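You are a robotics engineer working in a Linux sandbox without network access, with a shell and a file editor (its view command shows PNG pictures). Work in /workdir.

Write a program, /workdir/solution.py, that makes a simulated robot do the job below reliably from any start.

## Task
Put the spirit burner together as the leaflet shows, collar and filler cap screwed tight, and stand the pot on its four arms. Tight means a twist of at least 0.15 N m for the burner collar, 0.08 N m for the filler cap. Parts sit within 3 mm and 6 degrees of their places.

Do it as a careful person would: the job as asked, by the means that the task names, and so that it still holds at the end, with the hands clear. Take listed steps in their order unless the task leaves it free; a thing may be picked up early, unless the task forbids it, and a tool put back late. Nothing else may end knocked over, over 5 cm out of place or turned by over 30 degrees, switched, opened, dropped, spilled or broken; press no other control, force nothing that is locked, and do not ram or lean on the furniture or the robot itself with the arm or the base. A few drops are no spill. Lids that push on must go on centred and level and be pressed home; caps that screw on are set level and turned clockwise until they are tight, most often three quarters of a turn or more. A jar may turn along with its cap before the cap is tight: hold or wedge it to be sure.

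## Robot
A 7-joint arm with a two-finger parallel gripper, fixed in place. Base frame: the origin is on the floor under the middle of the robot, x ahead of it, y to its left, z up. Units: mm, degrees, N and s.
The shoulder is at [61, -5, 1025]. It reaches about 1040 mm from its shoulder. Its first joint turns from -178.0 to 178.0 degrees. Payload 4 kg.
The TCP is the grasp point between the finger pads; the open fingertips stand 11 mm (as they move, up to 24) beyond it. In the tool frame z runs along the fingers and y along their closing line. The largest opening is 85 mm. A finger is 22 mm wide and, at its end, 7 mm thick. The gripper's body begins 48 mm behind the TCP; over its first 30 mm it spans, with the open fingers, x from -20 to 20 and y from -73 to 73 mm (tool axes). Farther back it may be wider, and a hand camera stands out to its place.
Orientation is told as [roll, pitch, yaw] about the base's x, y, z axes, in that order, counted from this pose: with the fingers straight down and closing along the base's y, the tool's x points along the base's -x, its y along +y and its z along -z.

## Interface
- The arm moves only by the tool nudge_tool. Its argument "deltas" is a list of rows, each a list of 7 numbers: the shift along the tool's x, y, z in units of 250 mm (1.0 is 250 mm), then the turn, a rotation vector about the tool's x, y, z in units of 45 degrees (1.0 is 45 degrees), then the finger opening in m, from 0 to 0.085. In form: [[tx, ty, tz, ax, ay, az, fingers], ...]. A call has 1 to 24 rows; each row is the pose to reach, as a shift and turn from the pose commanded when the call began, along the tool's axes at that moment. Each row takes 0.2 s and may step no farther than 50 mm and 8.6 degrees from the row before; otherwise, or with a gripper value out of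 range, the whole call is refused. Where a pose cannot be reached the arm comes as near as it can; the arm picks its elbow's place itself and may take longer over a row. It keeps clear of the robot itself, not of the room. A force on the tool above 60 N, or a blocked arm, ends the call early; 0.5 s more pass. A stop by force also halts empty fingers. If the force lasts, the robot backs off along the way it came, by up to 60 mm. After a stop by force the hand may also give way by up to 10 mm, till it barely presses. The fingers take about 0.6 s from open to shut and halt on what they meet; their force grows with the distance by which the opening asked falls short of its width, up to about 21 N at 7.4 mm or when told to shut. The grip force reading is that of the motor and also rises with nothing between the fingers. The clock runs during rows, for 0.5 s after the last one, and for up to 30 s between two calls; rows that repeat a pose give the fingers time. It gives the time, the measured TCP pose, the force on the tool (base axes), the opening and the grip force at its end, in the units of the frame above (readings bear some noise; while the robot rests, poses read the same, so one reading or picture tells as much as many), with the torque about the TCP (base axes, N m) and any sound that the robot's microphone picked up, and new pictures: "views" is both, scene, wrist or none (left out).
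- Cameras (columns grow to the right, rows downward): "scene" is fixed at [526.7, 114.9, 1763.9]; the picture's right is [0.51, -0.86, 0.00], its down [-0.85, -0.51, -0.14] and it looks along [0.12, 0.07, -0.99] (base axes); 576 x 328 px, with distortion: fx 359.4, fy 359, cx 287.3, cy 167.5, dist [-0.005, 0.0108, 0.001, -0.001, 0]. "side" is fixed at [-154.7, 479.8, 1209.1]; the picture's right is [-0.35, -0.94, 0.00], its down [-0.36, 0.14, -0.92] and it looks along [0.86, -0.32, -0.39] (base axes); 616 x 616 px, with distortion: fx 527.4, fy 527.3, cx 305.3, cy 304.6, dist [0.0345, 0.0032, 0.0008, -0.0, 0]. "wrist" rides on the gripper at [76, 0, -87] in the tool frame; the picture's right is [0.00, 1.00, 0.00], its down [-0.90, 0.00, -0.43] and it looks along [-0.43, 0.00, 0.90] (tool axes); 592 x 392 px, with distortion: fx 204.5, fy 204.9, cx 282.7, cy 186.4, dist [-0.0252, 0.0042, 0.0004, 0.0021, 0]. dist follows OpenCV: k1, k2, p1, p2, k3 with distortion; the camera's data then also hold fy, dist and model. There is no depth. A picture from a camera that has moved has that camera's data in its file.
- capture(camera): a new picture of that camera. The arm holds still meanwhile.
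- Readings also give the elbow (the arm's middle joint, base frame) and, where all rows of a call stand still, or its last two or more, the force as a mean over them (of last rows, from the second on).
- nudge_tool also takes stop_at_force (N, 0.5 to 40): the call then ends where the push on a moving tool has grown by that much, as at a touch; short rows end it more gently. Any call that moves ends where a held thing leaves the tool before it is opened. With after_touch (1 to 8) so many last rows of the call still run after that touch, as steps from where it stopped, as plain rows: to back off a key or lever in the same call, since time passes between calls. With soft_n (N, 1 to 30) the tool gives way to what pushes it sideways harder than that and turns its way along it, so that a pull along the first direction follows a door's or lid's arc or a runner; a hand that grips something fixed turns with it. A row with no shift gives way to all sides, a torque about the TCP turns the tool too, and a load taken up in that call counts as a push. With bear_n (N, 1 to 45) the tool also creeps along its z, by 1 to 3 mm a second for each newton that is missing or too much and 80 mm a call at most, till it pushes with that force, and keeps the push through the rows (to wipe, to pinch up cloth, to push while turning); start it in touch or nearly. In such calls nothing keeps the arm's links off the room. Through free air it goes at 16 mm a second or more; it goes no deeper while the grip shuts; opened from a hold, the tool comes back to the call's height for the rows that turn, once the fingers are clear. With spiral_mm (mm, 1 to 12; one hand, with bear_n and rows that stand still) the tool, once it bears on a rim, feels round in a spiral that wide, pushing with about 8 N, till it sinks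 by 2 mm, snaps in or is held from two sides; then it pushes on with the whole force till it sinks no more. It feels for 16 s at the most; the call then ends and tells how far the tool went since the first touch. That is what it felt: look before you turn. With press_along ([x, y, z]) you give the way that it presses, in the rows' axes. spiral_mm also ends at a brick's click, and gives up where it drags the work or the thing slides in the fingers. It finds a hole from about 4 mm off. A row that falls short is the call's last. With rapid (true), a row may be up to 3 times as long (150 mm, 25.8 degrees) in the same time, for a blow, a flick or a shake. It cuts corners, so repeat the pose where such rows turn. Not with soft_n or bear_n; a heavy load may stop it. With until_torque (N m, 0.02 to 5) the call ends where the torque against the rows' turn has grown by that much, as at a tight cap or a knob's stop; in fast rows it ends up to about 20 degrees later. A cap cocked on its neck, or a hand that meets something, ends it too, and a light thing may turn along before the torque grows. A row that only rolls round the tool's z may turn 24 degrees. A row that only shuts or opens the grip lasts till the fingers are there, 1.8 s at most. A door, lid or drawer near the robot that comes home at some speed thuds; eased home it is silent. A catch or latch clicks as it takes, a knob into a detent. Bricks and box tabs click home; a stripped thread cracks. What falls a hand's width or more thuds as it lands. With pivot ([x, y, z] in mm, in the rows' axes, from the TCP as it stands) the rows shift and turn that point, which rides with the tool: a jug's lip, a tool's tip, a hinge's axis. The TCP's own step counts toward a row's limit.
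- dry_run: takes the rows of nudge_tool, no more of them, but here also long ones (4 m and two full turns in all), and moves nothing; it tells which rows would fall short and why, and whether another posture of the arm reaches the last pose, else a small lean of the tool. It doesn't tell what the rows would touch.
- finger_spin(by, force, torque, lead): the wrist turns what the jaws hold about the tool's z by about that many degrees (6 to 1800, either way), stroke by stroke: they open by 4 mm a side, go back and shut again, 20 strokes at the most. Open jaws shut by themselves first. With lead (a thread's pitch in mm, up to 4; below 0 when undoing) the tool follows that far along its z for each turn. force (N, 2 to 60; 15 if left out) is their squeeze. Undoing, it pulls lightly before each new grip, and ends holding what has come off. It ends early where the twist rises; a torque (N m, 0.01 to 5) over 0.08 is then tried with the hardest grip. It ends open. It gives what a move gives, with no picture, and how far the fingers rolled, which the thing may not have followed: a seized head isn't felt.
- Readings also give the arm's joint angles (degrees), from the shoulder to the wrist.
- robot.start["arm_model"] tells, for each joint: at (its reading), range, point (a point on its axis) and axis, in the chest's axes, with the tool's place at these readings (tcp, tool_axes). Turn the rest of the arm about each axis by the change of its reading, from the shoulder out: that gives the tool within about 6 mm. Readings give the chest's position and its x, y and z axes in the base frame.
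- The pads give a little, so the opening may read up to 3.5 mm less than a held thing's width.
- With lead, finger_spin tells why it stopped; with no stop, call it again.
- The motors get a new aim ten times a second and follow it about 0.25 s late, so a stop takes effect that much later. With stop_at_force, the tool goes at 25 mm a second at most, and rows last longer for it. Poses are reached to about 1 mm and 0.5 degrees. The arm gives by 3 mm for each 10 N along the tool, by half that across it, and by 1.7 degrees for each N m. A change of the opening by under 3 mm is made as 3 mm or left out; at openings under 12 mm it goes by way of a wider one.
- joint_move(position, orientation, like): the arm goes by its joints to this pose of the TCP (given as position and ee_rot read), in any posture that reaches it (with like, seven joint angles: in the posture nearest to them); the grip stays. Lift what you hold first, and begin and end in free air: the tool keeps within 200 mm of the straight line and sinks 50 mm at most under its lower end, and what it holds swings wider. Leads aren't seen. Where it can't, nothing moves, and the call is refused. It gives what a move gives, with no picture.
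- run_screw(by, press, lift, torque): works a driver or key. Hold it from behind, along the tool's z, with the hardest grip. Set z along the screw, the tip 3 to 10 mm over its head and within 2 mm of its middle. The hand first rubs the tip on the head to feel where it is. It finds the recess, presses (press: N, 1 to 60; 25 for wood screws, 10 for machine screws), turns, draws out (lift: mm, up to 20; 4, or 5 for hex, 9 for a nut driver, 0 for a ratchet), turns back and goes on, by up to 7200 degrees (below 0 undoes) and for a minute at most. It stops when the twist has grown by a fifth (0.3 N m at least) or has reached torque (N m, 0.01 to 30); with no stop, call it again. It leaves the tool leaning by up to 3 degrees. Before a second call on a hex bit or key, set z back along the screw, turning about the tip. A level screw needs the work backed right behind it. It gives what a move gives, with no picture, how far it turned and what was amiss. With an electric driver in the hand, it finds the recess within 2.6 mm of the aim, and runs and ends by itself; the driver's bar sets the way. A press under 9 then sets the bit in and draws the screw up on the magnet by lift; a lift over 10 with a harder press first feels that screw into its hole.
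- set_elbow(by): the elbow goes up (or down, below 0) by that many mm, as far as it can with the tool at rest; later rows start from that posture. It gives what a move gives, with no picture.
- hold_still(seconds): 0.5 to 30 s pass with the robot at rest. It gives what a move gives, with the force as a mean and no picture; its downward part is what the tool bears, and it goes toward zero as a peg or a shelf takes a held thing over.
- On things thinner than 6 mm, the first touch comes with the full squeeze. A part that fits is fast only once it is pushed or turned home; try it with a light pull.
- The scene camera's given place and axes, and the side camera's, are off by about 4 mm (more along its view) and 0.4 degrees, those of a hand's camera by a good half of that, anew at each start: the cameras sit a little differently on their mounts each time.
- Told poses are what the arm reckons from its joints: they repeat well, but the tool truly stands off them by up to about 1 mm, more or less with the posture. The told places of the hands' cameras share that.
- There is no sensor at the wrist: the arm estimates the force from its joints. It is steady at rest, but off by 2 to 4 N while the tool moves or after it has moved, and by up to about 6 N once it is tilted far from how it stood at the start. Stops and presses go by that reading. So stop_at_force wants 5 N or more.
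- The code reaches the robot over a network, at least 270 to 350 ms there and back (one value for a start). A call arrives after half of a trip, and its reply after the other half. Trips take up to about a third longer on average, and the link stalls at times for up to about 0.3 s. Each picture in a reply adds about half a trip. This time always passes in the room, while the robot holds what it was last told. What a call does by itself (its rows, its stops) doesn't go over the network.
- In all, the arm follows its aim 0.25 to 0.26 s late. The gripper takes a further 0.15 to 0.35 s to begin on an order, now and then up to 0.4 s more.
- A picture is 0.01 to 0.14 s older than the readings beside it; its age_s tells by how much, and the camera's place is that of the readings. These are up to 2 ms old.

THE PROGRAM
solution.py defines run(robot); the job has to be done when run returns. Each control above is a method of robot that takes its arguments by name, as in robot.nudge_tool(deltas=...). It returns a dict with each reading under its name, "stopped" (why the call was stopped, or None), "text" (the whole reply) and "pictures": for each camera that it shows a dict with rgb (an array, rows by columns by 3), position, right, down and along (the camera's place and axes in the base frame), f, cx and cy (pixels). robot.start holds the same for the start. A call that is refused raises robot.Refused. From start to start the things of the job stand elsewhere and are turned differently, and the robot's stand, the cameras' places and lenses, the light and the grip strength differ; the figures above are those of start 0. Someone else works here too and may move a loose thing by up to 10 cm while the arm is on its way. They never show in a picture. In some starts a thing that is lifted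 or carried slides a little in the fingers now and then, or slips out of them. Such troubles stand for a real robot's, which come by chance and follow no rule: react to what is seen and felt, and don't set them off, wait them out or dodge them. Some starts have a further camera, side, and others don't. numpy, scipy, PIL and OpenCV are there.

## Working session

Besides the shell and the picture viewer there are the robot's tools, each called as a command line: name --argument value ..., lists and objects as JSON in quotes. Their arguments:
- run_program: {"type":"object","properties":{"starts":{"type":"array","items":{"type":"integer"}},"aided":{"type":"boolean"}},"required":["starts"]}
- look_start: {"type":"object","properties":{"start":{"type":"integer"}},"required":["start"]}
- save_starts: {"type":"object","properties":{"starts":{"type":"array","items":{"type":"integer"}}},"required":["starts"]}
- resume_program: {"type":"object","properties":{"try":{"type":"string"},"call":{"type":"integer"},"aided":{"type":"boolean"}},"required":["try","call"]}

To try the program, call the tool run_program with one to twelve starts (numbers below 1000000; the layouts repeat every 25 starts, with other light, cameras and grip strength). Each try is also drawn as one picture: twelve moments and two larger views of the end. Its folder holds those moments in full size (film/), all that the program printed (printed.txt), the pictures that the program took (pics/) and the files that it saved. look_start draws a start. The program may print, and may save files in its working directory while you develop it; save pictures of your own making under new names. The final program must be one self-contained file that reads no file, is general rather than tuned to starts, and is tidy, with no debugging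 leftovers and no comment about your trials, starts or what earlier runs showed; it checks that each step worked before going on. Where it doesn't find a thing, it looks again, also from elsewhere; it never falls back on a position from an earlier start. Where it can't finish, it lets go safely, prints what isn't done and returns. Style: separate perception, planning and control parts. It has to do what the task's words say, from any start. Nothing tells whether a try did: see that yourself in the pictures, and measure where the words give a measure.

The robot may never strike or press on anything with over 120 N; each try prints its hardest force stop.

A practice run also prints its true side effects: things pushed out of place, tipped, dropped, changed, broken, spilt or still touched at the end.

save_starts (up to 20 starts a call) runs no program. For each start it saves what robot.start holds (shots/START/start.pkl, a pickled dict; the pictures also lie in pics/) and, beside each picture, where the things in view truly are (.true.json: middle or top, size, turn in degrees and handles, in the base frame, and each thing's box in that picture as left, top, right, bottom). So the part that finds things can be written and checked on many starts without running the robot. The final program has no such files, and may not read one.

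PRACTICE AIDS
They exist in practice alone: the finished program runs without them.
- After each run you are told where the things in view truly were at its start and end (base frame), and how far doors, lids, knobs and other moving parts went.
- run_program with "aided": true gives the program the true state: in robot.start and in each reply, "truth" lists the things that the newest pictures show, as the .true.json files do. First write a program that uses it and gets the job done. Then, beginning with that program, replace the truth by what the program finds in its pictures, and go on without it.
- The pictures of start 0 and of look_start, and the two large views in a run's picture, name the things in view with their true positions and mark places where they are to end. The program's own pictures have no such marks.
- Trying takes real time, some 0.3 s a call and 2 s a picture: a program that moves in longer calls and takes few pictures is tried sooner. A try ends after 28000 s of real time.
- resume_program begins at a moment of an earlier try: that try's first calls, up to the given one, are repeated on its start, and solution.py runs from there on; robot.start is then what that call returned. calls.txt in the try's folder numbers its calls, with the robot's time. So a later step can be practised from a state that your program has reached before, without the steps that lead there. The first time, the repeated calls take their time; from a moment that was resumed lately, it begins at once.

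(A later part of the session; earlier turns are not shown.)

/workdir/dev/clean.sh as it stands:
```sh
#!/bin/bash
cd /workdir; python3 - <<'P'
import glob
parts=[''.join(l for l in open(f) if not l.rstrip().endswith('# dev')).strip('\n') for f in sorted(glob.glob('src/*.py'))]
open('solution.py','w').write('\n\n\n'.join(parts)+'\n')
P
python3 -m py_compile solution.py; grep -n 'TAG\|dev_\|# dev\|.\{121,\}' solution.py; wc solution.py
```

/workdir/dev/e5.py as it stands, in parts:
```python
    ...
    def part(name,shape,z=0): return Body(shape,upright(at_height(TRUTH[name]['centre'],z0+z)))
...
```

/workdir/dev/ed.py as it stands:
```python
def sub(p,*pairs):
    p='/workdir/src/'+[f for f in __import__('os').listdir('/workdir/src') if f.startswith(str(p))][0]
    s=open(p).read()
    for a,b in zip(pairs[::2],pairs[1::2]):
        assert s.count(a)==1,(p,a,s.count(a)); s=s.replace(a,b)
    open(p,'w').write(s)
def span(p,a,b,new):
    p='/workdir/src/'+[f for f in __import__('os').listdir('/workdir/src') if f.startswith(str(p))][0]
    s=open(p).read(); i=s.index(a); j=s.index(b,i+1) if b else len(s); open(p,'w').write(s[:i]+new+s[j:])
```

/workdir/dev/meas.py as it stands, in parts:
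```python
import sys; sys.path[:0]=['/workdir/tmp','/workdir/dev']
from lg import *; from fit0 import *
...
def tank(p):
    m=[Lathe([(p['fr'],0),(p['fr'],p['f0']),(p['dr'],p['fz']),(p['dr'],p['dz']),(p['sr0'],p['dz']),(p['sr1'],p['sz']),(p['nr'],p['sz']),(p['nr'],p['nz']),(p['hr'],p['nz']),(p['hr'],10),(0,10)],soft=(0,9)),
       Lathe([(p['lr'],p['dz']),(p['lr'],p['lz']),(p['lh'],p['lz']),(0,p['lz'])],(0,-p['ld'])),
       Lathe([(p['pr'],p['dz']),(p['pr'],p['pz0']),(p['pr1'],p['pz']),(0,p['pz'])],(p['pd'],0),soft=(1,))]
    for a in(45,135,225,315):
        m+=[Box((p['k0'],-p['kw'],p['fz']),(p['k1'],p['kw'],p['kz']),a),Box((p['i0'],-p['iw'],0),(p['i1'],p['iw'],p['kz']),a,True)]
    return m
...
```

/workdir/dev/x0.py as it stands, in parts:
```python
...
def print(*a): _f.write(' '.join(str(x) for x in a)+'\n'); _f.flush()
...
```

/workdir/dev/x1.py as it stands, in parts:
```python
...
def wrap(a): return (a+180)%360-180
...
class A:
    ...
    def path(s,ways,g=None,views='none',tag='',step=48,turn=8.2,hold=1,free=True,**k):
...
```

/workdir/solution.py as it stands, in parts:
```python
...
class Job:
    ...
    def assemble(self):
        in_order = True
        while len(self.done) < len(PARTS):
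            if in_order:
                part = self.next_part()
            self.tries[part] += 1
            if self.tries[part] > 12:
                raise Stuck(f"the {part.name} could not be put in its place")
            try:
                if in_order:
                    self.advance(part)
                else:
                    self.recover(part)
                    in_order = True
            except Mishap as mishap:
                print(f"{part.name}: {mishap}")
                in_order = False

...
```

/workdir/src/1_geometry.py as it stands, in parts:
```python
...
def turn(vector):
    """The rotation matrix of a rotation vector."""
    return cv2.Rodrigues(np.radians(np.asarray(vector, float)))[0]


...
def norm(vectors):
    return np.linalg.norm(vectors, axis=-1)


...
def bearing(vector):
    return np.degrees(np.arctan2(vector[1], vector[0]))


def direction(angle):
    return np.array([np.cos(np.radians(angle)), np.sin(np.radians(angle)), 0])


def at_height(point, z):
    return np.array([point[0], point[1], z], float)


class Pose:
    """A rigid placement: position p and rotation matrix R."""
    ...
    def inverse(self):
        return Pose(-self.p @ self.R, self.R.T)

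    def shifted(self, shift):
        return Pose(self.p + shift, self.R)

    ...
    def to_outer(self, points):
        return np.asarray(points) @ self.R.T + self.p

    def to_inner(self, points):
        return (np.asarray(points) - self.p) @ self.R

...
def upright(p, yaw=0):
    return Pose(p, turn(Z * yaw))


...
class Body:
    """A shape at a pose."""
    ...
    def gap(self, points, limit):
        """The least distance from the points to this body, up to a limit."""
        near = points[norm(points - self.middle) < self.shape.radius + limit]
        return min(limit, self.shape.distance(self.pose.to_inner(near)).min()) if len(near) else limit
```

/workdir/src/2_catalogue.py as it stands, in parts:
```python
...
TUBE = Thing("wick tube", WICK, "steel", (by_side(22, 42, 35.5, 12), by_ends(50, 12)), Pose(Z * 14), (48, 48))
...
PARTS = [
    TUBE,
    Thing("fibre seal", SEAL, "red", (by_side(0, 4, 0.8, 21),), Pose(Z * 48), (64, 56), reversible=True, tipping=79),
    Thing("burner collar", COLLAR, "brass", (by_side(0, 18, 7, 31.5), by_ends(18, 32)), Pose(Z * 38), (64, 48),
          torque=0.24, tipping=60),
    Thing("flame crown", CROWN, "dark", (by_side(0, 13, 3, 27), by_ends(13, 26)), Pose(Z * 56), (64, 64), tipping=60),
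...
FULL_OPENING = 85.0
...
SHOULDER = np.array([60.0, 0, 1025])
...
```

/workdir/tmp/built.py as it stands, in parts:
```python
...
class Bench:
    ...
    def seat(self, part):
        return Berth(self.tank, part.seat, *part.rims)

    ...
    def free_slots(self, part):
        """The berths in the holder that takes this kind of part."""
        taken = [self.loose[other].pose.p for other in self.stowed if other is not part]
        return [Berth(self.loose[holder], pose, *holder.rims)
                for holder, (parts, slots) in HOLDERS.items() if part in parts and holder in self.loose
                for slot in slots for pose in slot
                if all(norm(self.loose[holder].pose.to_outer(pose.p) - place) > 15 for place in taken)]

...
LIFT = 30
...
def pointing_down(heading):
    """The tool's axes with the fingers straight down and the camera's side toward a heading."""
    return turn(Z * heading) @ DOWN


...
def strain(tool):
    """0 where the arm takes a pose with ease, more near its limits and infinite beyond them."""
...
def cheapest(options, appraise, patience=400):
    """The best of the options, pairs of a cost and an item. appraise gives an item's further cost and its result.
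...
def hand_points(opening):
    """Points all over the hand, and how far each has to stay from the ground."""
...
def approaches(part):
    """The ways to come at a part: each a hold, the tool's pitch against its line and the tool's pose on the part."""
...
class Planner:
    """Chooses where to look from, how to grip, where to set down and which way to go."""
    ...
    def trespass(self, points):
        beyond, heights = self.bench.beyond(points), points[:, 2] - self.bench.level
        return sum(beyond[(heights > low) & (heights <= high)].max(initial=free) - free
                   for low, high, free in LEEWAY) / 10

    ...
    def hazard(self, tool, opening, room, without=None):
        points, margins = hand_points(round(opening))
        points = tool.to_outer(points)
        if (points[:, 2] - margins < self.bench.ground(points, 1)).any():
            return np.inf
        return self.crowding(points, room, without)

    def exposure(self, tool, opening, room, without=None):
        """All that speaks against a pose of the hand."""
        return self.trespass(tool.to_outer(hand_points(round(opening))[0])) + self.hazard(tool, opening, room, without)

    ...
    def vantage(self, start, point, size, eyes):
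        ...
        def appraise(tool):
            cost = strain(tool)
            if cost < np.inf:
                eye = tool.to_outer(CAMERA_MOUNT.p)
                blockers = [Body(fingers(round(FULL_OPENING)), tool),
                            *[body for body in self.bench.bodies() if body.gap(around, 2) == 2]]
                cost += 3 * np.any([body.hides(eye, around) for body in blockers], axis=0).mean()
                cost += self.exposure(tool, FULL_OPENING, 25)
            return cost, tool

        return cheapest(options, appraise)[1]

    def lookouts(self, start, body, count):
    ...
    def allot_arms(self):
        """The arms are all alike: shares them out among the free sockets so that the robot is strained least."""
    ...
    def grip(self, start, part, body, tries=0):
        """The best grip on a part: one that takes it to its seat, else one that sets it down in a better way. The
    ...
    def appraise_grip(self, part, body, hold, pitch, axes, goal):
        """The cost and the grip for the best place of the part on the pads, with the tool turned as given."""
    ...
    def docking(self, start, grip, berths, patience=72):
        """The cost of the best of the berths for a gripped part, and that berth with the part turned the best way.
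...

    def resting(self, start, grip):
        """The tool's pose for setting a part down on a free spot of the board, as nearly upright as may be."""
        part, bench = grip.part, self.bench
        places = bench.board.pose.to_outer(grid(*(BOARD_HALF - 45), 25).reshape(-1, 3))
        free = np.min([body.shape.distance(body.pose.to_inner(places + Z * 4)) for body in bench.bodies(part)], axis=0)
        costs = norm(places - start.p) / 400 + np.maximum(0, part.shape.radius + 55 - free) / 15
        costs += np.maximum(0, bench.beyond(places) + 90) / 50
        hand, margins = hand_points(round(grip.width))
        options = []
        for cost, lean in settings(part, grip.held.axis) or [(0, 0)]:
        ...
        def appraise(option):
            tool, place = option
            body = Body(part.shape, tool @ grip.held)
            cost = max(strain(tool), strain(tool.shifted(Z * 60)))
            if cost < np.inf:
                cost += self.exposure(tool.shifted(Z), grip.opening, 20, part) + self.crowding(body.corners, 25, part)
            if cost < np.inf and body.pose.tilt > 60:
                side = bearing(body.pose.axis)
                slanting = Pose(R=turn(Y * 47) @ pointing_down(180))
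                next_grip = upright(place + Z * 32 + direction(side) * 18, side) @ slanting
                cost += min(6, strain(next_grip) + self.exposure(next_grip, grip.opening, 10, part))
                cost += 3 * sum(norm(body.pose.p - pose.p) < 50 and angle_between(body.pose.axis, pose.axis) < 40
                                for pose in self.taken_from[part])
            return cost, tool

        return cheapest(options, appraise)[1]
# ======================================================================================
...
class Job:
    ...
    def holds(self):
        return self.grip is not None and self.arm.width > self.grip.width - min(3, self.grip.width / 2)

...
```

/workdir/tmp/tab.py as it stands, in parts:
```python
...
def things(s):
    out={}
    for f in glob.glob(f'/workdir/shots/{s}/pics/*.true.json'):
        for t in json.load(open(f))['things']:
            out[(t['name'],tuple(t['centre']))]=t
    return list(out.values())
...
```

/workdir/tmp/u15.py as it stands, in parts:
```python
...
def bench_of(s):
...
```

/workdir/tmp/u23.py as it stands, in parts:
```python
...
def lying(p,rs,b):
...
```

```bash
cd /workdir/tmp && cat > z1.py <<'E'
from u23 import *
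import collections
def chain(b,pl,p,start,most=8):
    out=[]
    for k in range(most):
        g=pl.grip(start,p,b.loose[p],k+2)
        if g is None: return out+['NONE']
        pick=b.loose[p].pose@g.held.inverse(); del b.loose[p]; b.stowed.discard(p)
        desc=f"w{g.width:.0f}p{180-g.held.tilt:.0f}"
        if g.goal=='board':
            tool=pl.resting(pick,g)
            if tool is None: return out+[desc+' NOREST']
            b.loose[p]=Body(p.shape,tool@g.held); start=tool; out.append(desc); continue
        if g.goal=='slot':
            c,be=pl.docking(pick,g,b.free_slots(p)); start=be.host.pose@be.seat@g.held.inverse()
            b.loose[p]=Body(p.shape,be.host.pose@be.seat); b.stowed.add(p); out.append(desc+'slot'); continue
        return out+[desc+'SEAT']
    return out+['MANY']
def case(pi,k):
    rs=np.random.RandomState(k*17+pi); s=k%25; b=bench_of(s); pl=Planner(b); pl.allot_arms(); p=PARTS[pi]
    for q in PARTS[:pi]: b.loose.pop(q,None); b.stowed.discard(q); b.seated[q]=q.seat
    b.stowed.discard(p)
    for _ in range(300):
        body=lying(p,rs,b)
        if body is not None and norm((body.middle-b.tank.middle)[:2])<160: break
    b.loose[p]=body
    return s,b,pl,p,body
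if __name__=='__main__':
    pi,lo,hi=map(int,sys.argv[1:4]); n=[]
    for k in range(lo,hi):
        s,b,pl,p,body=case(pi,k); t0=time.time()
        out=chain(b,pl,p,Pose((550,200,900),pointing_down(20))); n.append(len(out) if 'SEAT' in out[-1] else 99)
        if n[-1]>2: print(k,s,' '.join(out),f'{time.time()-t0:.0f}s',flush=True)
    print(PARTS[pi].name,sorted(collections.Counter(n).items()))
E
export OMP_NUM_THREADS=1 OPENBLAS_NUM_THREADS=1; (timeout 560 python3 z1.py 0 0 25 > z1a.txt 2>&1 &  timeout 560 python3 z1.py 0 25 50 > z1b.txt 2>&1; wait); cat z1a.txt z1b.txt
```

```text
0 0 w12p82 w12p90 w12p38SEAT 7s
1 1 w12p90 w12p90 w12p97 w12p97 w12p97 w12p97 w12p97 w12p97 MANY 19s
8 8 w12p90 w12p97 w12p90 w12p38SEAT 8s
13 13 w12p90 w12p97 w12p45SEAT 5s
15 15 w50p90 w50p90 w50p90 w12p38SEAT 9s
16 16 w50p90 w50p90 w50p90 w12p45SEAT 9s
22 22 w12p90 w12p97 w12p97 w12p97 w12p97 w12p97 w12p97 w12p38SEAT 16s
24 24 w12p90 w12p97 w12p38SEAT 7s
wick tube [(1, 4), (2, 13), (3, 3), (4, 3), (8, 1), (99, 1)]
26 1 w50p90 w50p90 w50p90 w50p90 w50p90 w12p82 w12p82 w12p82 MANY 23s
28 3 w12p90 w12p90 w12p97 w12p97 w12p38SEAT 10s
30 5 w12p105 w12p97 w12p45SEAT 12s
37 12 w12p90 w12p97 w12p97 w50p90 w12p45SEAT 10s
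40 15 w12p105 w12p82 w12p90 w12p97 w12p97 w12p97 w12p97 w12p97 MANY 19s
41 16 w50p90 w50p90 w12p38SEAT 6s
42 17 w12p90 w12p97 w12p97 w12p97 w12p38SEAT 9s
43 18 w12p75 w12p82 w12p82 w12p38SEAT 6s
49 24 w50p90 w50p90 w50p90 w12p45SEAT 8s
wick tube [(1, 3), (2, 13), (3, 2), (4, 2), (5, 3), (99, 2)]
```

```bash
cd /workdir/tmp && cat > z2.py <<'E'
from z1 import *
pi,k=map(int,sys.argv[1:3])
s,b,pl,p,body=case(pi,k); start=Pose((550,200,900),pointing_down(20))
print('tank',b.board.pose.to_inner(b.tank.pose.p),'shoulder',b.board.pose.to_inner(SHOULDER))
for it in range(4):
    body=b.loose[p]
    print('at',b.board.pose.to_inner(body.middle),'axis',round(wrap(bearing(body.pose.axis)-bearing(body.middle-SHOULDER))),'near',[(t.name,round(o.gap(body.corners,60))) for t,o in b.things().items() if t is not p and o.gap(body.corners,60)<60],b.tank.gap(body.corners,60))
    for hold,pitch,on in approaches(p):
        t=body.pose@on
        if hold.width==12 and 30<=abs(pitch)<=50 and 180-t.tilt<=60 and abs(t.R[2,1])<0.14:
            c,g=pl.appraise_grip(p,body,hold,pitch,on.R.T,'seat')
            print('    ',pitch,'strain',round(strain(t),1),round(strain(t.shifted(Z*LIFT)),1),'tres',round(pl.trespass(t.to_outer(hand_points(26)[0])),1),'haz',round(pl.hazard(t.shifted(Z*3),26,6,p),1),'appr',round(c,1),'cam up',round(t.R[2,0],1))
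    side=bearing(body.pose.axis); place=at_height(body.pose.to_outer(p.shape.heart),b.level)
    ng=upright(place + Z * 32 + direction(side) * 18, side) @ Pose(R=turn(Y * 47) @ pointing_down(180)); print('   guess',strain(ng),pl.exposure(ng,26,10,p))
    g=pl.grip(start,p,body,it+2); print(g.goal,g.width,180-g.held.tilt)
    if g is None or g.goal!='board': break
    pick=body.pose@g.held.inverse(); del b.loose[p]; start=pl.resting(pick,g); b.loose[p]=Body(p.shape,start@g.held)
E
export OMP_NUM_THREADS=1 OPENBLAS_NUM_THREADS=1; python3 z2.py 0 1; python3 z2.py 0 26
```

```text
tank [6.36 2.12 0.  ] shoulder [ -97.58 -507.7   288.  ]
at [  37.8  -119.84    6.  ] axis -156 near [] 18.76620989980592
     -45.0 strain inf inf tres 40.6 haz 0.0 appr inf cam up 0.7
     -37.5 strain inf inf tres 52.7 haz 0.0 appr 0.7 cam up 0.8
     -30.0 strain inf inf tres 57.4 haz 0.0 appr 0.9 cam up 0.9
     30.0 strain inf inf tres 62.7 haz inf appr inf cam up -0.9
     37.5 strain inf inf tres 58.0 haz 0.0 appr 0.7 cam up -0.8
     45.0 strain inf inf tres 43.5 haz 0.0 appr inf cam up -0.7
   guess inf 39.51217978448923
board 12 89.99999999999999
at [-225.     -0.      6.74] axis -149 near [('burner collar', 30), ('filler cap', 37), ('wind guard', 55)] 60
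     -45.0 strain 1.8 1.8 tres 1.4 haz 0.2 appr inf cam up 0.7
     -37.5 strain 2.3 2.3 tres 6.8 haz inf appr inf cam up 0.8
     37.5 strain inf inf tres 7.7 haz inf appr inf cam up -0.8
     45.0 strain inf inf tres 1.8 haz inf appr inf cam up -0.7
   guess 1.7426720662884696 0.218223346230807
board 12 89.99999999999999
at [-100.    100.      6.74] axis -105 near [('flame crown', 58), ('wind guard', 25), ('copper snuffer', 30)] 39.29437227839449
     -45.0 strain 1.1 1.0 tres 0.0 haz inf appr inf cam up 0.7
     -37.5 strain 1.4 1.3 tres 0.0 haz inf appr inf cam up 0.8
     37.5 strain 0.5 0.5 tres 0.0 haz inf appr inf cam up -0.8
     45.0 strain 0.3 0.3 tres 0.0 haz inf appr inf cam up -0.7
   guess 1.065068777916979 0.3157553592325285
board 12 97.49999999999999
at [-125.     -0.      6.74] axis -108 near [('filler cap', 19), ('wind guard', 29)] 24.81230035425409
     -45.0 strain 1.7 1.6 tres 0.0 haz 0.0 appr inf cam up 0.7
     -37.5 strain 1.9 1.8 tres 0.0 haz inf appr inf cam up 0.8
     37.5 strain 0.7 0.7 tres 0.0 haz inf appr inf cam up -0.8
     45.0 strain 0.6 0.5 tres 0.0 haz inf appr inf cam up -0.7
   guess 1.6791490310115391 0.0
board 12 97.49999999999999
tank [6.36 2.12 0.  ] shoulder [ -97.58 -507.7   288.  ]
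at [148.01 -16.54   6.  ] axis -87 near [('arm rack', 37), ('pot arm 1', 53), ('pot arm 2', 53), ('pot arm 3', 53), ('pot arm 4', 59), ('pot', 44)] 35.75324169123993
     -45.0 strain 0.9 0.9 tres 10.2 haz inf appr inf cam up 0.7
     -37.5 strain 1.0 1.0 tres 19.9 haz inf appr inf cam up 0.8
     -30.0 strain 1.1 1.1 tres 25.6 haz inf appr inf cam up 0.9
     30.0 strain 0.1 0.1 tres 30.9 haz inf appr inf cam up -0.9
     37.5 strain 0 0 tres 25.8 haz inf appr inf cam up -0.8
     45.0 strain 0 0 tres 11.3 haz inf appr inf cam up -0.7
   guess 0.9520758903142046 inf
board 50 90.0
at [225.     0.     5.96] axis -43 near [('arm rack', 56), ('pot', 52)] 60
     -45.0 strain inf inf tres 33.0 haz 0.1 appr 2.4 cam up 0.7
     -37.5 strain inf inf tres 44.8 haz inf appr 2.4 cam up 0.8
     -45.0 strain inf inf tres 36.9 haz 0.0 appr 2.1 cam up 0.7
     -37.5 strain inf inf tres 47.8 haz 0.0 appr 2.4 cam up 0.8
     37.5 strain inf inf tres 50.2 haz inf appr 2.4 cam up -0.8
     45.0 strain inf inf tres 36.5 haz 0.1 appr 2.4 cam up -0.7
     37.5 strain inf inf tres 53.5 haz 0.0 appr 2.4 cam up -0.8
     45.0 strain inf inf tres 41.6 haz 0.0 appr 2.1 cam up -0.7
   guess inf 34.54569223220947
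board 50 90.0
at [225.   0.   6.] axis 137 near [('arm rack', 57), ('pot', 53)] 60
     -45.0 strain 2.4 2.6 tres 0.0 haz inf appr inf cam up 0.7
     -37.5 strain 2.6 2.7 tres 0.0 haz inf appr inf cam up 0.8
     37.5 strain inf 4.2 tres 0.0 haz inf appr inf cam up -0.8
     45.0 strain 3.8 3.8 tres 0.0 haz inf appr inf cam up -0.7
   guess 2.5940446096632956 inf
board 50 90.0
at [175.    -0.     5.99] axis 133 near [('arm rack', 57), ('pot', 37)] 60
     -45.0 strain 2.3 2.0 tres 0.0 haz inf appr inf cam up 0.7
     -37.5 strain 2.8 2.6 tres 0.0 haz inf appr inf cam up 0.8
     37.5 strain 2.3 2.2 tres 0.0 haz inf appr inf cam up -0.8
     45.0 strain 2.0 1.9 tres 0.0 haz inf appr inf cam up -0.7
   guess 2.7950337363167237 inf
board 50 90.0
```

```bash
cd /workdir/tmp && cp -r ../src src_032 && cat > ed50.py <<'E'
import sys; sys.path.insert(0,'/workdir/dev')
from ed import *
sub(5,'''                side = bearing(body.pose.axis)
                slanting = Pose(R=turn(Y * 47) @ pointing_down(180))
                next_grip = upright(place + Z * 32 + direction(side) * 18, side) @ slanting
                cost += min(6, strain(next_grip) + self.exposure(next_grip, grip.opening, 10, part))
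''','''                cost += self.next_grip_cost(part, upright(place, bearing(body.pose.axis)))
''',
'''    def resting(self, start, grip):
''','''    def next_grip_cost(self, part, spot):
        """About what it will cost to take a part at a slant, to stand it up, if it lies along the x axis of a spot."""
        slant, place = (53, (26, 0, 25)) if part is TUBE else (47, (18, 0, 32))
        opening, costs = min(part.holds[0].width + 14, FULL_OPENING), [12]
        for heading in (180, 0):
            tool = spot @ Pose(place, turn(Y * slant) @ pointing_down(heading))
            if strain(tool) < min(costs):
                costs.append(strain(tool) + self.exposure(tool, opening, 10, part))
        return min(costs)

    def resting(self, start, grip):
''')
E
python3 ed50.py; export OMP_NUM_THREADS=1 OPENBLAS_NUM_THREADS=1; (timeout 560 python3 z1.py 0 0 25 > z1a.txt 2>&1 &  timeout 560 python3 z1.py 0 25 50 > z1b.txt 2>&1; wait); cat z1a.txt z1b.txt
```

```text
8 8 w12p90 w12p90 w12p38SEAT 5s
16 16 w50p90 w50p90 w50p90 w50p90 w12p45SEAT 10s
22 22 w12p90 w12p97 w12p67 w12p38SEAT 8s
wick tube [(1, 4), (2, 18), (3, 1), (4, 1), (5, 1)]
26 1 w50p90 w50p90 w50p90 w50p90 w50p90 w12p82 w12p82 w12p82 MANY 23s
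34 9 w12p90 w12p97 w12p38SEAT 6s
37 12 w12p90 w12p97 w12p38SEAT 5s
40 15 w12p105 w12p97 w12p38SEAT 7s
42 17 w12p90 w12p97 w12p38SEAT 6s
wick tube [(1, 3), (2, 17), (3, 4), (99, 1)]
```

```bash
cd /workdir/tmp && sed -i 's/^    side=bearing.*$/    side=bearing(body.pose.axis); place=at_height(body.pose.to_outer(p.shape.heart),b.level)/; s/^    ng=upright.*$/    print("   guess",pl.next_grip_cost(p,upright(place,side)))/' z2.py; export OMP_NUM_THREADS=1 OPENBLAS_NUM_THREADS=1; python3 z2.py 0 26; python3 z2.py 0 16
```

```text
tank [6.36 2.12 0.  ] shoulder [ -97.58 -507.7   288.  ]
at [148.01 -16.54   6.  ] axis -87 near [('arm rack', 37), ('pot arm 1', 53), ('pot arm 2', 53), ('pot arm 3', 53), ('pot arm 4', 59), ('pot', 44)] 35.75324169123993
     -45.0 strain 0.9 0.9 tres 10.2 haz inf appr inf cam up 0.7
     -37.5 strain 1.0 1.0 tres 19.9 haz inf appr inf cam up 0.8
     -30.0 strain 1.1 1.1 tres 25.6 haz inf appr inf cam up 0.9
     30.0 strain 0.1 0.1 tres 30.9 haz inf appr inf cam up -0.9
     37.5 strain 0 0 tres 25.8 haz inf appr inf cam up -0.8
     45.0 strain 0 0 tres 11.3 haz inf appr inf cam up -0.7
   guess 12
board 50 90.0
at [225.     0.     5.96] axis -43 near [('arm rack', 56), ('pot', 52)] 60
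     -45.0 strain inf inf tres 33.0 haz 0.1 appr 2.4 cam up 0.7
     -37.5 strain inf inf tres 44.8 haz inf appr 2.4 cam up 0.8
     -45.0 strain inf inf tres 36.9 haz 0.0 appr 2.1 cam up 0.7
     -37.5 strain inf inf tres 47.8 haz 0.0 appr 2.4 cam up 0.8
     37.5 strain inf inf tres 50.2 haz inf appr 2.4 cam up -0.8
     45.0 strain inf inf tres 36.5 haz 0.1 appr 2.4 cam up -0.7
     37.5 strain inf inf tres 53.5 haz 0.0 appr 2.4 cam up -0.8
     45.0 strain inf inf tres 41.6 haz 0.0 appr 2.1 cam up -0.7
   guess 12
board 50 90.0
at [225.   0.   6.] axis 137 near [('arm rack', 57), ('pot', 53)] 60
     -45.0 strain 2.4 2.6 tres 0.0 haz inf appr inf cam up 0.7
     -37.5 strain 2.6 2.7 tres 0.0 haz inf appr inf cam up 0.8
     37.5 strain inf 4.2 tres 0.0 haz inf appr inf cam up -0.8
     45.0 strain 3.8 3.8 tres 0.0 haz inf appr inf cam up -0.7
   guess 12
board 50 90.0
at [175.    -0.     5.99] axis 133 near [('arm rack', 57), ('pot', 37)] 60
     -45.0 strain 2.3 2.0 tres 0.0 haz inf appr inf cam up 0.7
     -37.5 strain 2.8 2.6 tres 0.0 haz inf appr inf cam up 0.8
     37.5 strain 2.3 2.2 tres 0.0 haz inf appr inf cam up -0.8
     45.0 strain 2.0 1.9 tres 0.0 haz inf appr inf cam up -0.7
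   guess 12
board 50 90.0
tank [-14.14  -7.07   0.  ] shoulder [ -97.58 -507.7   288.  ]
at [  73.51 -104.97    6.  ] axis 78 near [('arm rack', 6), ('pot arm 1', 19), ('pot arm 2', 57)] 24.645253145954243
     -45.0 strain 1.3 1.2 tres 0.0 haz inf appr inf cam up 0.7
     -37.5 strain 1.3 1.3 tres 0.0 haz inf appr inf cam up 0.8
     37.5 strain 0 0 tres 0.0 haz inf appr inf cam up -0.8
     45.0 strain 0 0 tres 0.0 haz inf appr inf cam up -0.7
   guess 12
board 50 90.0
at [ 75. 100.   6.] axis 31 near [('filler cap', 42), ('pot', 37)] 39.86147626717541
     -45.0 strain inf inf tres 33.2 haz 0.0 appr inf cam up 0.7
     -37.5 strain inf inf tres 44.9 haz 0.0 appr 0.7 cam up 0.8
     -30.0 strain inf inf tres 50.1 haz 0.0 appr 0.9 cam up 0.9
     37.5 strain inf inf tres 50.6 haz 0.0 appr 0.7 cam up -0.8
     45.0 strain inf inf tres 35.9 haz 0.0 appr inf cam up -0.7
   guess 12
board 50 90.0
at [-100.  100.    6.] axis -15 near [('wind guard', 51)] 37.44798320008869
     -45.0 strain inf inf tres 33.3 haz 0.0 appr inf cam up 0.7
     -37.5 strain inf inf tres 44.9 haz 0.0 appr 0.7 cam up 0.8
     -30.0 strain inf inf tres 50.3 haz 0.0 appr 0.9 cam up 0.9
     37.5 strain inf inf tres 50.6 haz 0.0 appr 0.7 cam up -0.8
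     45.0 strain inf inf tres 35.9 haz 0.0 appr inf cam up -0.7
   guess 12
board 50 90.0
at [-125.   50.    6.] axis -18 near [('fibre seal', 53), ('flame crown', 37), ('wind guard', 32)] 34.52709842106464
     -45.0 strain inf inf tres 18.3 haz 0.0 appr inf cam up 0.7
     -37.5 strain inf inf tres 29.9 haz 0.0 appr 0.7 cam up 0.8
     -30.0 strain inf inf tres 35.3 haz 0.0 appr 0.9 cam up 0.9
     37.5 strain inf inf tres 35.6 haz 0.0 appr 0.7 cam up -0.8
     45.0 strain inf inf tres 20.9 haz 0.0 appr inf cam up -0.7
   guess 12
board 50 90.0
```

```bash
cd /workdir/tmp && cat > ed51.py <<'E'
import sys; sys.path.insert(0,'/workdir/dev')
from ed import *
sub(5,'''            return cost, tool

        return cheapest(options, appraise)[1]
''' if False else '''                                for pose in self.taken_from[part])
            return cost, tool

        return cheapest(options, appraise)[1]''','''                                for pose in self.taken_from[part])
            return cost, tool

        return cheapest(options, appraise, len(options))[1]''')
E
python3 ed51.py; export OMP_NUM_THREADS=1 OPENBLAS_NUM_THREADS=1; (timeout 560 python3 z1.py 0 0 25 > z1a.txt 2>&1 &  timeout 560 python3 z1.py 0 25 50 > z1b.txt 2>&1; wait); cat z1a.txt z1b.txt
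```

```text
wick tube [(1, 4), (2, 21)]
30 5 w12p105 w12p97 w12p38SEAT 19s
34 9 w12p90 w12p97 w12p38SEAT 10s
37 12 w12p90 w12p97 w12p38SEAT 12s
wick tube [(1, 3), (2, 19), (3, 3)]
```

```bash
cd /workdir/tmp && export OMP_NUM_THREADS=1 OPENBLAS_NUM_THREADS=1; ( (for p in 2 4 6 8; do timeout 900 python3 z1.py $p 0 25; done) > z1a.txt 2>&1 &  (for p in 3 5 7 10 11; do timeout 900 python3 z1.py $p 0 25; done) > z1b.txt 2>&1; wait); cat z1a.txt z1b.txt
```

```text
Still running in the background as job /tmp/bash_jobs.1000/9cb625819952 (pid 2159).
```

```bash
cd /workdir/tmp && cat z1a.txt z1b.txt
```

```text
0 0 w32p142 w32p60 w32p22 w32p0SEAT 10s
1 1 w18p90 w32p45 w32p0SEAT 9s
2 2 w32p52 w32p20 w32p0SEAT 9s
3 3 w32p150 w32p135 w32p67 w32p30 w32p0SEAT 18s
5 5 w32p135 w32p52 w32p20 w32p0SEAT 13s
6 6 w32p135 w32p52 w32p10 w32p0SEAT 31s
7 7 w32p67 w32p22 w32p0SEAT 5s
8 8 w32p75 w32p22 w32p0SEAT 6s
9 9 w32p60 w32p20 w32p0SEAT 6s
10 10 w32p52 w32p16 w32p0SEAT 36s
11 11 w32p150 w32p60 w32p18 w32p0SEAT 11s
12 12 w32p60 w32p18 w32p0SEAT 7s
13 13 w32p67 w32p22 w32p0SEAT 6s
14 14 w32p150 w32p60 w32p18 w32p0SEAT 11s
15 15 w32p67 w32p20 w32p0SEAT 7s
16 16 w32p75 w32p22 w32p0SEAT 7s
17 17 w32p60 w32p18 w32p0SEAT 6s
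18 18 w32p142 w32p52 w32p10 w32p0SEAT 9s
19 19 w32p52 w32p10 w32p0SEAT 6s
20 20 w32p97 w32p45 w32p0 w32p0SEAT 9s
21 21 w32p52 w32p30 w32p0SEAT 26s
22 22 w32p67 w32p22 w32p0SEAT 5s
23 23 w32p150 w32p142 w32p67 w32p22 w32p0SEAT 20s
24 24 w32p60 w32p18 w32p0SEAT 6s
burner collar [(2, 1), (3, 15), (4, 7), (5, 2)]
0 0 w21p67 w21p20 w21p0SEAT 6s
1 1 w21p52 w21p10 w21p0SEAT 7s
2 2 w21p135 w21p52 w21p10 w21p0SEAT 11s
3 3 w21p142 w21p60 w21p18 w21p0SEAT 9s
4 4 w21p67 w21p20 w21p0SEAT 7s
5 5 w20p90 w21p45 w21p10 w21p0SEAT 22s
6 6 w21p150 w21p67 w21p20 w21p0SEAT 13s
7 7 w21p67 w21p20 w21p0SEAT 8s
8 8 w21p135 w21p52 w21p10 w21p0SEAT 13s
9 9 w21p67 w21p20 w21p0SEAT 7s
10 10 w21p60 w21p18 w21p0SEAT 6s
11 11 w21p60 w21p18 w21p0SEAT 6s
12 12 w21p135 w21p60 w21p20 w21p0SEAT 10s
13 13 w21p52 w21p10 w21p0SEAT 6s
14 14 w21p67 w21p30 w21p0SEAT 7s
15 15 w21p67 w21p20 w21p0SEAT 10s
16 16 w21p67 w21p20 w21p0SEAT 6s
17 17 w21p150 w21p60 w21p20 w21p0SEAT 14s
18 18 w21p67 w21p45 w21p22 w21p10SEAT 6s
19 19 w21p67 w21p20 w21p0SEAT 5s
20 20 w21p150 w21p60 w21p18 w21p0SEAT 24s
21 21 w21p67 w21p20 w21p0SEAT 6s
22 22 w21p60 w21p20 w21p0SEAT 7s
23 23 w21p150 w21p67 w21p20 w21p0SEAT 14s
24 24 w21p52 w21p10 w21p0SEAT 6s
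filler cap [(3, 15), (4, 10)]
0 0 w21p97 w21p45 w21p0SEAT 6s
1 1 w21p60 w21p10 w21p0SEAT 7s
2 2 w21p97 w21p38 w21p0SEAT 9s
3 3 w21p97 w21p52 w21p10 w21p0SEAT 9s
4 4 w21p60 w21p10 w21p0SEAT 6s
5 5 w21p52 w21p10 w21p0SEAT 7s
6 6 w21p60 w21p10 w21p0SEAT 8s
7 7 w21p112 w21p45 w21p0SEAT 7s
8 8 w21p52 w21p10 w21p0SEAT 7s
9 9 w21p60 w21p10 w21p0SEAT 6s
10 10 w21p60 w21p10 w21p0SEAT 6s
11 11 w21p90 w21p45 w21p0SEAT 12s
12 12 w21p97 w21p45 w21p0 w21p0SEAT 10s
13 13 w21p60 w21p10 w21p0SEAT 7s
14 14 w21p90 w21p45 w21p0SEAT 8s
15 15 w21p97 w21p45 w21p0SEAT 6s
16 16 w21p60 w21p45 w21p0SEAT 8s
17 17 w21p52 w21p10 w21p0SEAT 7s
18 18 w21p60 w21p45 w21p6SEAT 6s
19 19 w21p120 w21p45 w21p0 w21p0SEAT 12s
20 20 w21p97 w21p45 w21p0SEAT 8s
21 21 w21p97 w21p45 w21p0SEAT 8s
22 22 w40p90 w21p45 w21p0 w21p2SEAT 13s
23 23 w21p52 w21p10 w21p0SEAT 6s
24 24 w21p60 w21p10 w21p0SEAT 7s
copper snuffer [(3, 21), (4, 4)]
5 5 w12p90 w12p45slot w4p0SEAT 5s
7 7 w12p90 w52p45slot w4p0SEAT 7s
9 9 w12p90 w12p45slot w4p0SEAT 7s
11 11 w12p90 w12p45slot w4p0SEAT 6s
12 12 w10p90 w12p45slot w4p0SEAT 8s
13 13 w12p60 w12p38slot w4p0SEAT 9s
14 14 w12p90 w12p45slot w4p0SEAT 6s
15 15 w12p90 w12p45slot w4p0SEAT 7s
17 17 w12p90 w12p38slot w4p0SEAT 6s
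18 18 w12p90 w12p45slot w4p10SEAT 11s
21 21 w12p90 w12p38slot w4p0SEAT 6s
22 22 w12p82 w12p45slot w4p0SEAT 5s
23 23 w12p90 w12p45slot w4p0SEAT 5s
pot arm 2 [(2, 12), (3, 13)]
0 0 w27p75 w27p22 w27p0SEAT 6s
1 1 w27p142 w27p67 w27p30 w27p12SEAT 12s
2 2 w27p52 w27p10 w27p0SEAT 5s
3 3 w27p67 w27p22 w27p0SEAT 6s
4 4 w27p142 w27p60 w27p20 w27p0SEAT 11s
5 5 w27p60 w27p30 w27p0SEAT 6s
6 6 w27p150 w27p150 w27p142 w27p60 w27p20 w27p0SEAT 25s
7 7 w27p142 w27p60 w27p30 w27p0 w27p0SEAT 14s
8 8 w27p150 w27p60 w27p30 w27p0 w27p0SEAT 15s
9 9 w27p45 w27p10 w27p0SEAT 5s
10 10 w27p150 w27p142 w27p60 w27p37 w27p0SEAT 49s
11 11 w27p142 w27p60 w27p22 w27p0SEAT 12s
12 12 w27p142 w27p60 w27p22 w27p0SEAT 13s
13 13 w27p150 w27p60 w27p22 w27p0 w27p0SEAT 15s
14 14 w27p150 w27p67 w27p22 w27p0SEAT 10s
15 15 w27p150 w27p142 w27p67 w27p10 w27p2SEAT 19s
16 16 w27p67 w27p22 w27p0SEAT 5s
17 17 w27p150 w27p67 w27p22 w27p0SEAT 11s
18 18 w27p158 w27p142 w27p60 w27p20 w27p0SEAT 17s
19 19 w27p52 w27p10 w27p0SEAT 5s
20 20 w27p75 w27p30 w27p0SEAT 5s
21 21 w27p142 w27p67 w27p22 w27p0SEAT 10s
22 22 w27p67 w27p22 w27p0SEAT 5s
23 23 w27p75 w27p22 w27p0SEAT 6s
24 24 w27p150 w27p142 w27p60 w27p20 w27p0SEAT 18s
flame crown [(3, 10), (4, 7), (5, 7), (6, 1)]
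0 0 w58p90 w58p60 w58p18 w58p0SEAT 7s
1 1 w58p67 w58p22 w58p0SEAT 5s
2 2 w58p60 w58p22 w58p0SEAT 5s
4 4 w58p52 w58p10 w58p0SEAT 5s
5 5 w58p60 w58p10 w58p0SEAT 10s
6 6 w58p90 w58p52 w58p10 w58p0SEAT 11s
7 7 w58p67 w58p22 w58p0SEAT 5s
8 8 w58p67 w58p22 w58p0SEAT 8s
9 9 w58p60 w58p20 w58p0SEAT 6s
10 10 w58p45 w58p10 w58p0SEAT 6s
11 11 w58p68 w58p30 w58p0SEAT 5s
12 12 w58p52 w58p10 w58p0SEAT 5s
13 13 w58p60 w58p20 w58p0SEAT 5s
14 14 w58p68 w58p22 w58p0SEAT 5s
15 15 w58p68 w58p22 w58p0SEAT 10s
16 16 w58p60 w58p18 w58p0SEAT 5s
17 17 w58p60 w58p20 w58p0SEAT 5s
18 18 w58p60 w58p20 w58p0SEAT 5s
19 19 w58p60 w58p20 w58p0SEAT 6s
20 20 w58p52 w58p10 w58p0SEAT 5s
21 21 w58p67 w58p22 w58p0SEAT 6s
22 22 w38p90 w58p45 w58p0 w58p0SEAT 9s
23 23 w58p97 w58p45 w58p8 w58p0SEAT 27s
24 24 w58p68 w58p22 w58p0SEAT 5s
wind guard [(2, 1), (3, 20), (4, 4)]
0 0 w12p90 w12p45slot w4p10SEAT 5s
3 3 w12p82 w12p90 w12p90 w52p38slot w4p0SEAT 10s
4 4 w12p90 w12p45slot w4p0SEAT 7s
6 6 w12p90 w52p45slot w4p0SEAT 5s
9 9 w12p90 w52p45slot w4p0SEAT 6s
12 12 w12p90 w12p90 w12p45SEAT 6s
14 14 w12p90 w12p90 w12p90 w12p90 w12p38SEAT 15s
18 18 w12p90 w12p90 w12p38SEAT 6s
20 20 w12p75 w12p90 w12p90 w12p90 w12p38SEAT 16s
pot arm 1 [(1, 6), (2, 10), (3, 6), (5, 3)]
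1 1 w12p90 w12p45slot w4p0SEAT 5s
2 2 w12p90 w12p45slot w4p0SEAT 7s
3 3 w12p90 w12p90 w12p45slot w4p0SEAT 9s
6 6 w12p90 w12p90 w12p45slot w4p0SEAT 12s
7 7 w12p90 w12p90 w12p45slot w4p0SEAT 12s
9 9 w12p82 w12p45slot w4p0SEAT 7s
10 10 w12p90 w12p90 w12p45slot w4p0SEAT 11s
11 11 w12p90 w12p45slot w4p0SEAT 6s
17 17 w12p82 w12p45slot w4p0SEAT 6s
18 18 NONE 1s
22 22 w12p90 w12p90 w12p90 w12p90 w12p45slot w4p10SEAT 19s
24 24 w12p82 w12p45slot w4p0SEAT 8s
pot arm 4 [(1, 6), (2, 7), (3, 6), (4, 4), (6, 1), (99, 1)]
0 0 w61p60 w55p37 w55p30SEAT 14s
1 1 w61p52 w55p0 w55p0SEAT 17s
2 2 w61p60 w55p16 w55p0SEAT 21s
3 3 w61p60 w55p10 w55p0SEAT 18s
4 4 w61p60 w55p20 w55p0SEAT 17s
5 5 w61p97 w61p45 w55p4 w55p6SEAT 20s
6 6 w61p52 w55p12 w55p0SEAT 13s
7 7 w61p60 w61p45 w55p10SEAT 15s
8 8 w61p52 w55p12 w55p6SEAT 16s
9 9 w61p60 w55p20 w55p0SEAT 14s
10 10 w55p52 w55p10 w55p0SEAT 21s
11 11 w61p52 w55p10 w55p0SEAT 16s
12 12 w61p67 w61p45 w55p22 w55p16 w61p8SEAT 26s
13 13 w61p97 w61p45 w55p2SEAT 10s
14 14 w61p52 w55p12 w55p2SEAT 14s
15 15 w61p60 w55p22 w55p8SEAT 14s
16 16 w61p60 w55p10 w55p0SEAT 18s
17 17 w61p97 w61p45 w55p0SEAT 12s
18 18 w61p60 w55p20 w55p16SEAT 14s
19 19 w61p45 w55p10 w55p8SEAT 14s
20 20 w61p67 w55p30 w55p2SEAT 12s
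21 21 w61p60 w55p22 w55p10SEAT 12s
22 22 w61p60 w55p30 w55p4SEAT 14s
23 23 w61p97 w61p45 w55p4 w55p6SEAT 19s
24 24 w61p52 w55p10 w55p4SEAT 18s
pot [(3, 22), (4, 2), (5, 1)]
```

```bash
cd /workdir && python3 - <<'E'
import sys; sys.path.insert(0,'/workdir/dev')
from ed import *
sub(8,'if self.tries[part] > 12:','if self.tries[part] > 16:')
E
dev/clean.sh && cp solution.py tmp/solution_033.py && rm -rf tmp/src_033 && cp -r src tmp/src_033 && python3 -m pyflakes solution.py 2>&1 | head; diff <(cat tmp/solution_027.py) solution.py | grep -c '^[<>]'; sed -n 1,30p solution.py
```

```text
 2089 12219 99472 solution.py
python3.13: No module named pyflakes
147
"""Puts the spirit burner together and stands the pot on it.

Parts: geometry, catalogue (what the things look like), perception, planning, control and the job.
Units are mm, degrees, N and N m; places are in the robot's base frame unless said otherwise.
"""
import collections
import contextlib
import functools
import itertools
from dataclasses import dataclass, field, replace

import cv2
import numpy as np
from scipy.spatial.transform import Rotation

# ======================================================================================
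# Geometry
# ======================================================================================

X, Y, Z = np.eye(3)


def turn(vector):
    """The rotation matrix of a rotation vector."""
    return cv2.Rodrigues(np.radians(np.asarray(vector, float)))[0]


def turn_vector(matrix):
    return Rotation.from_matrix(matrix).as_rotvec(degrees=True)
```

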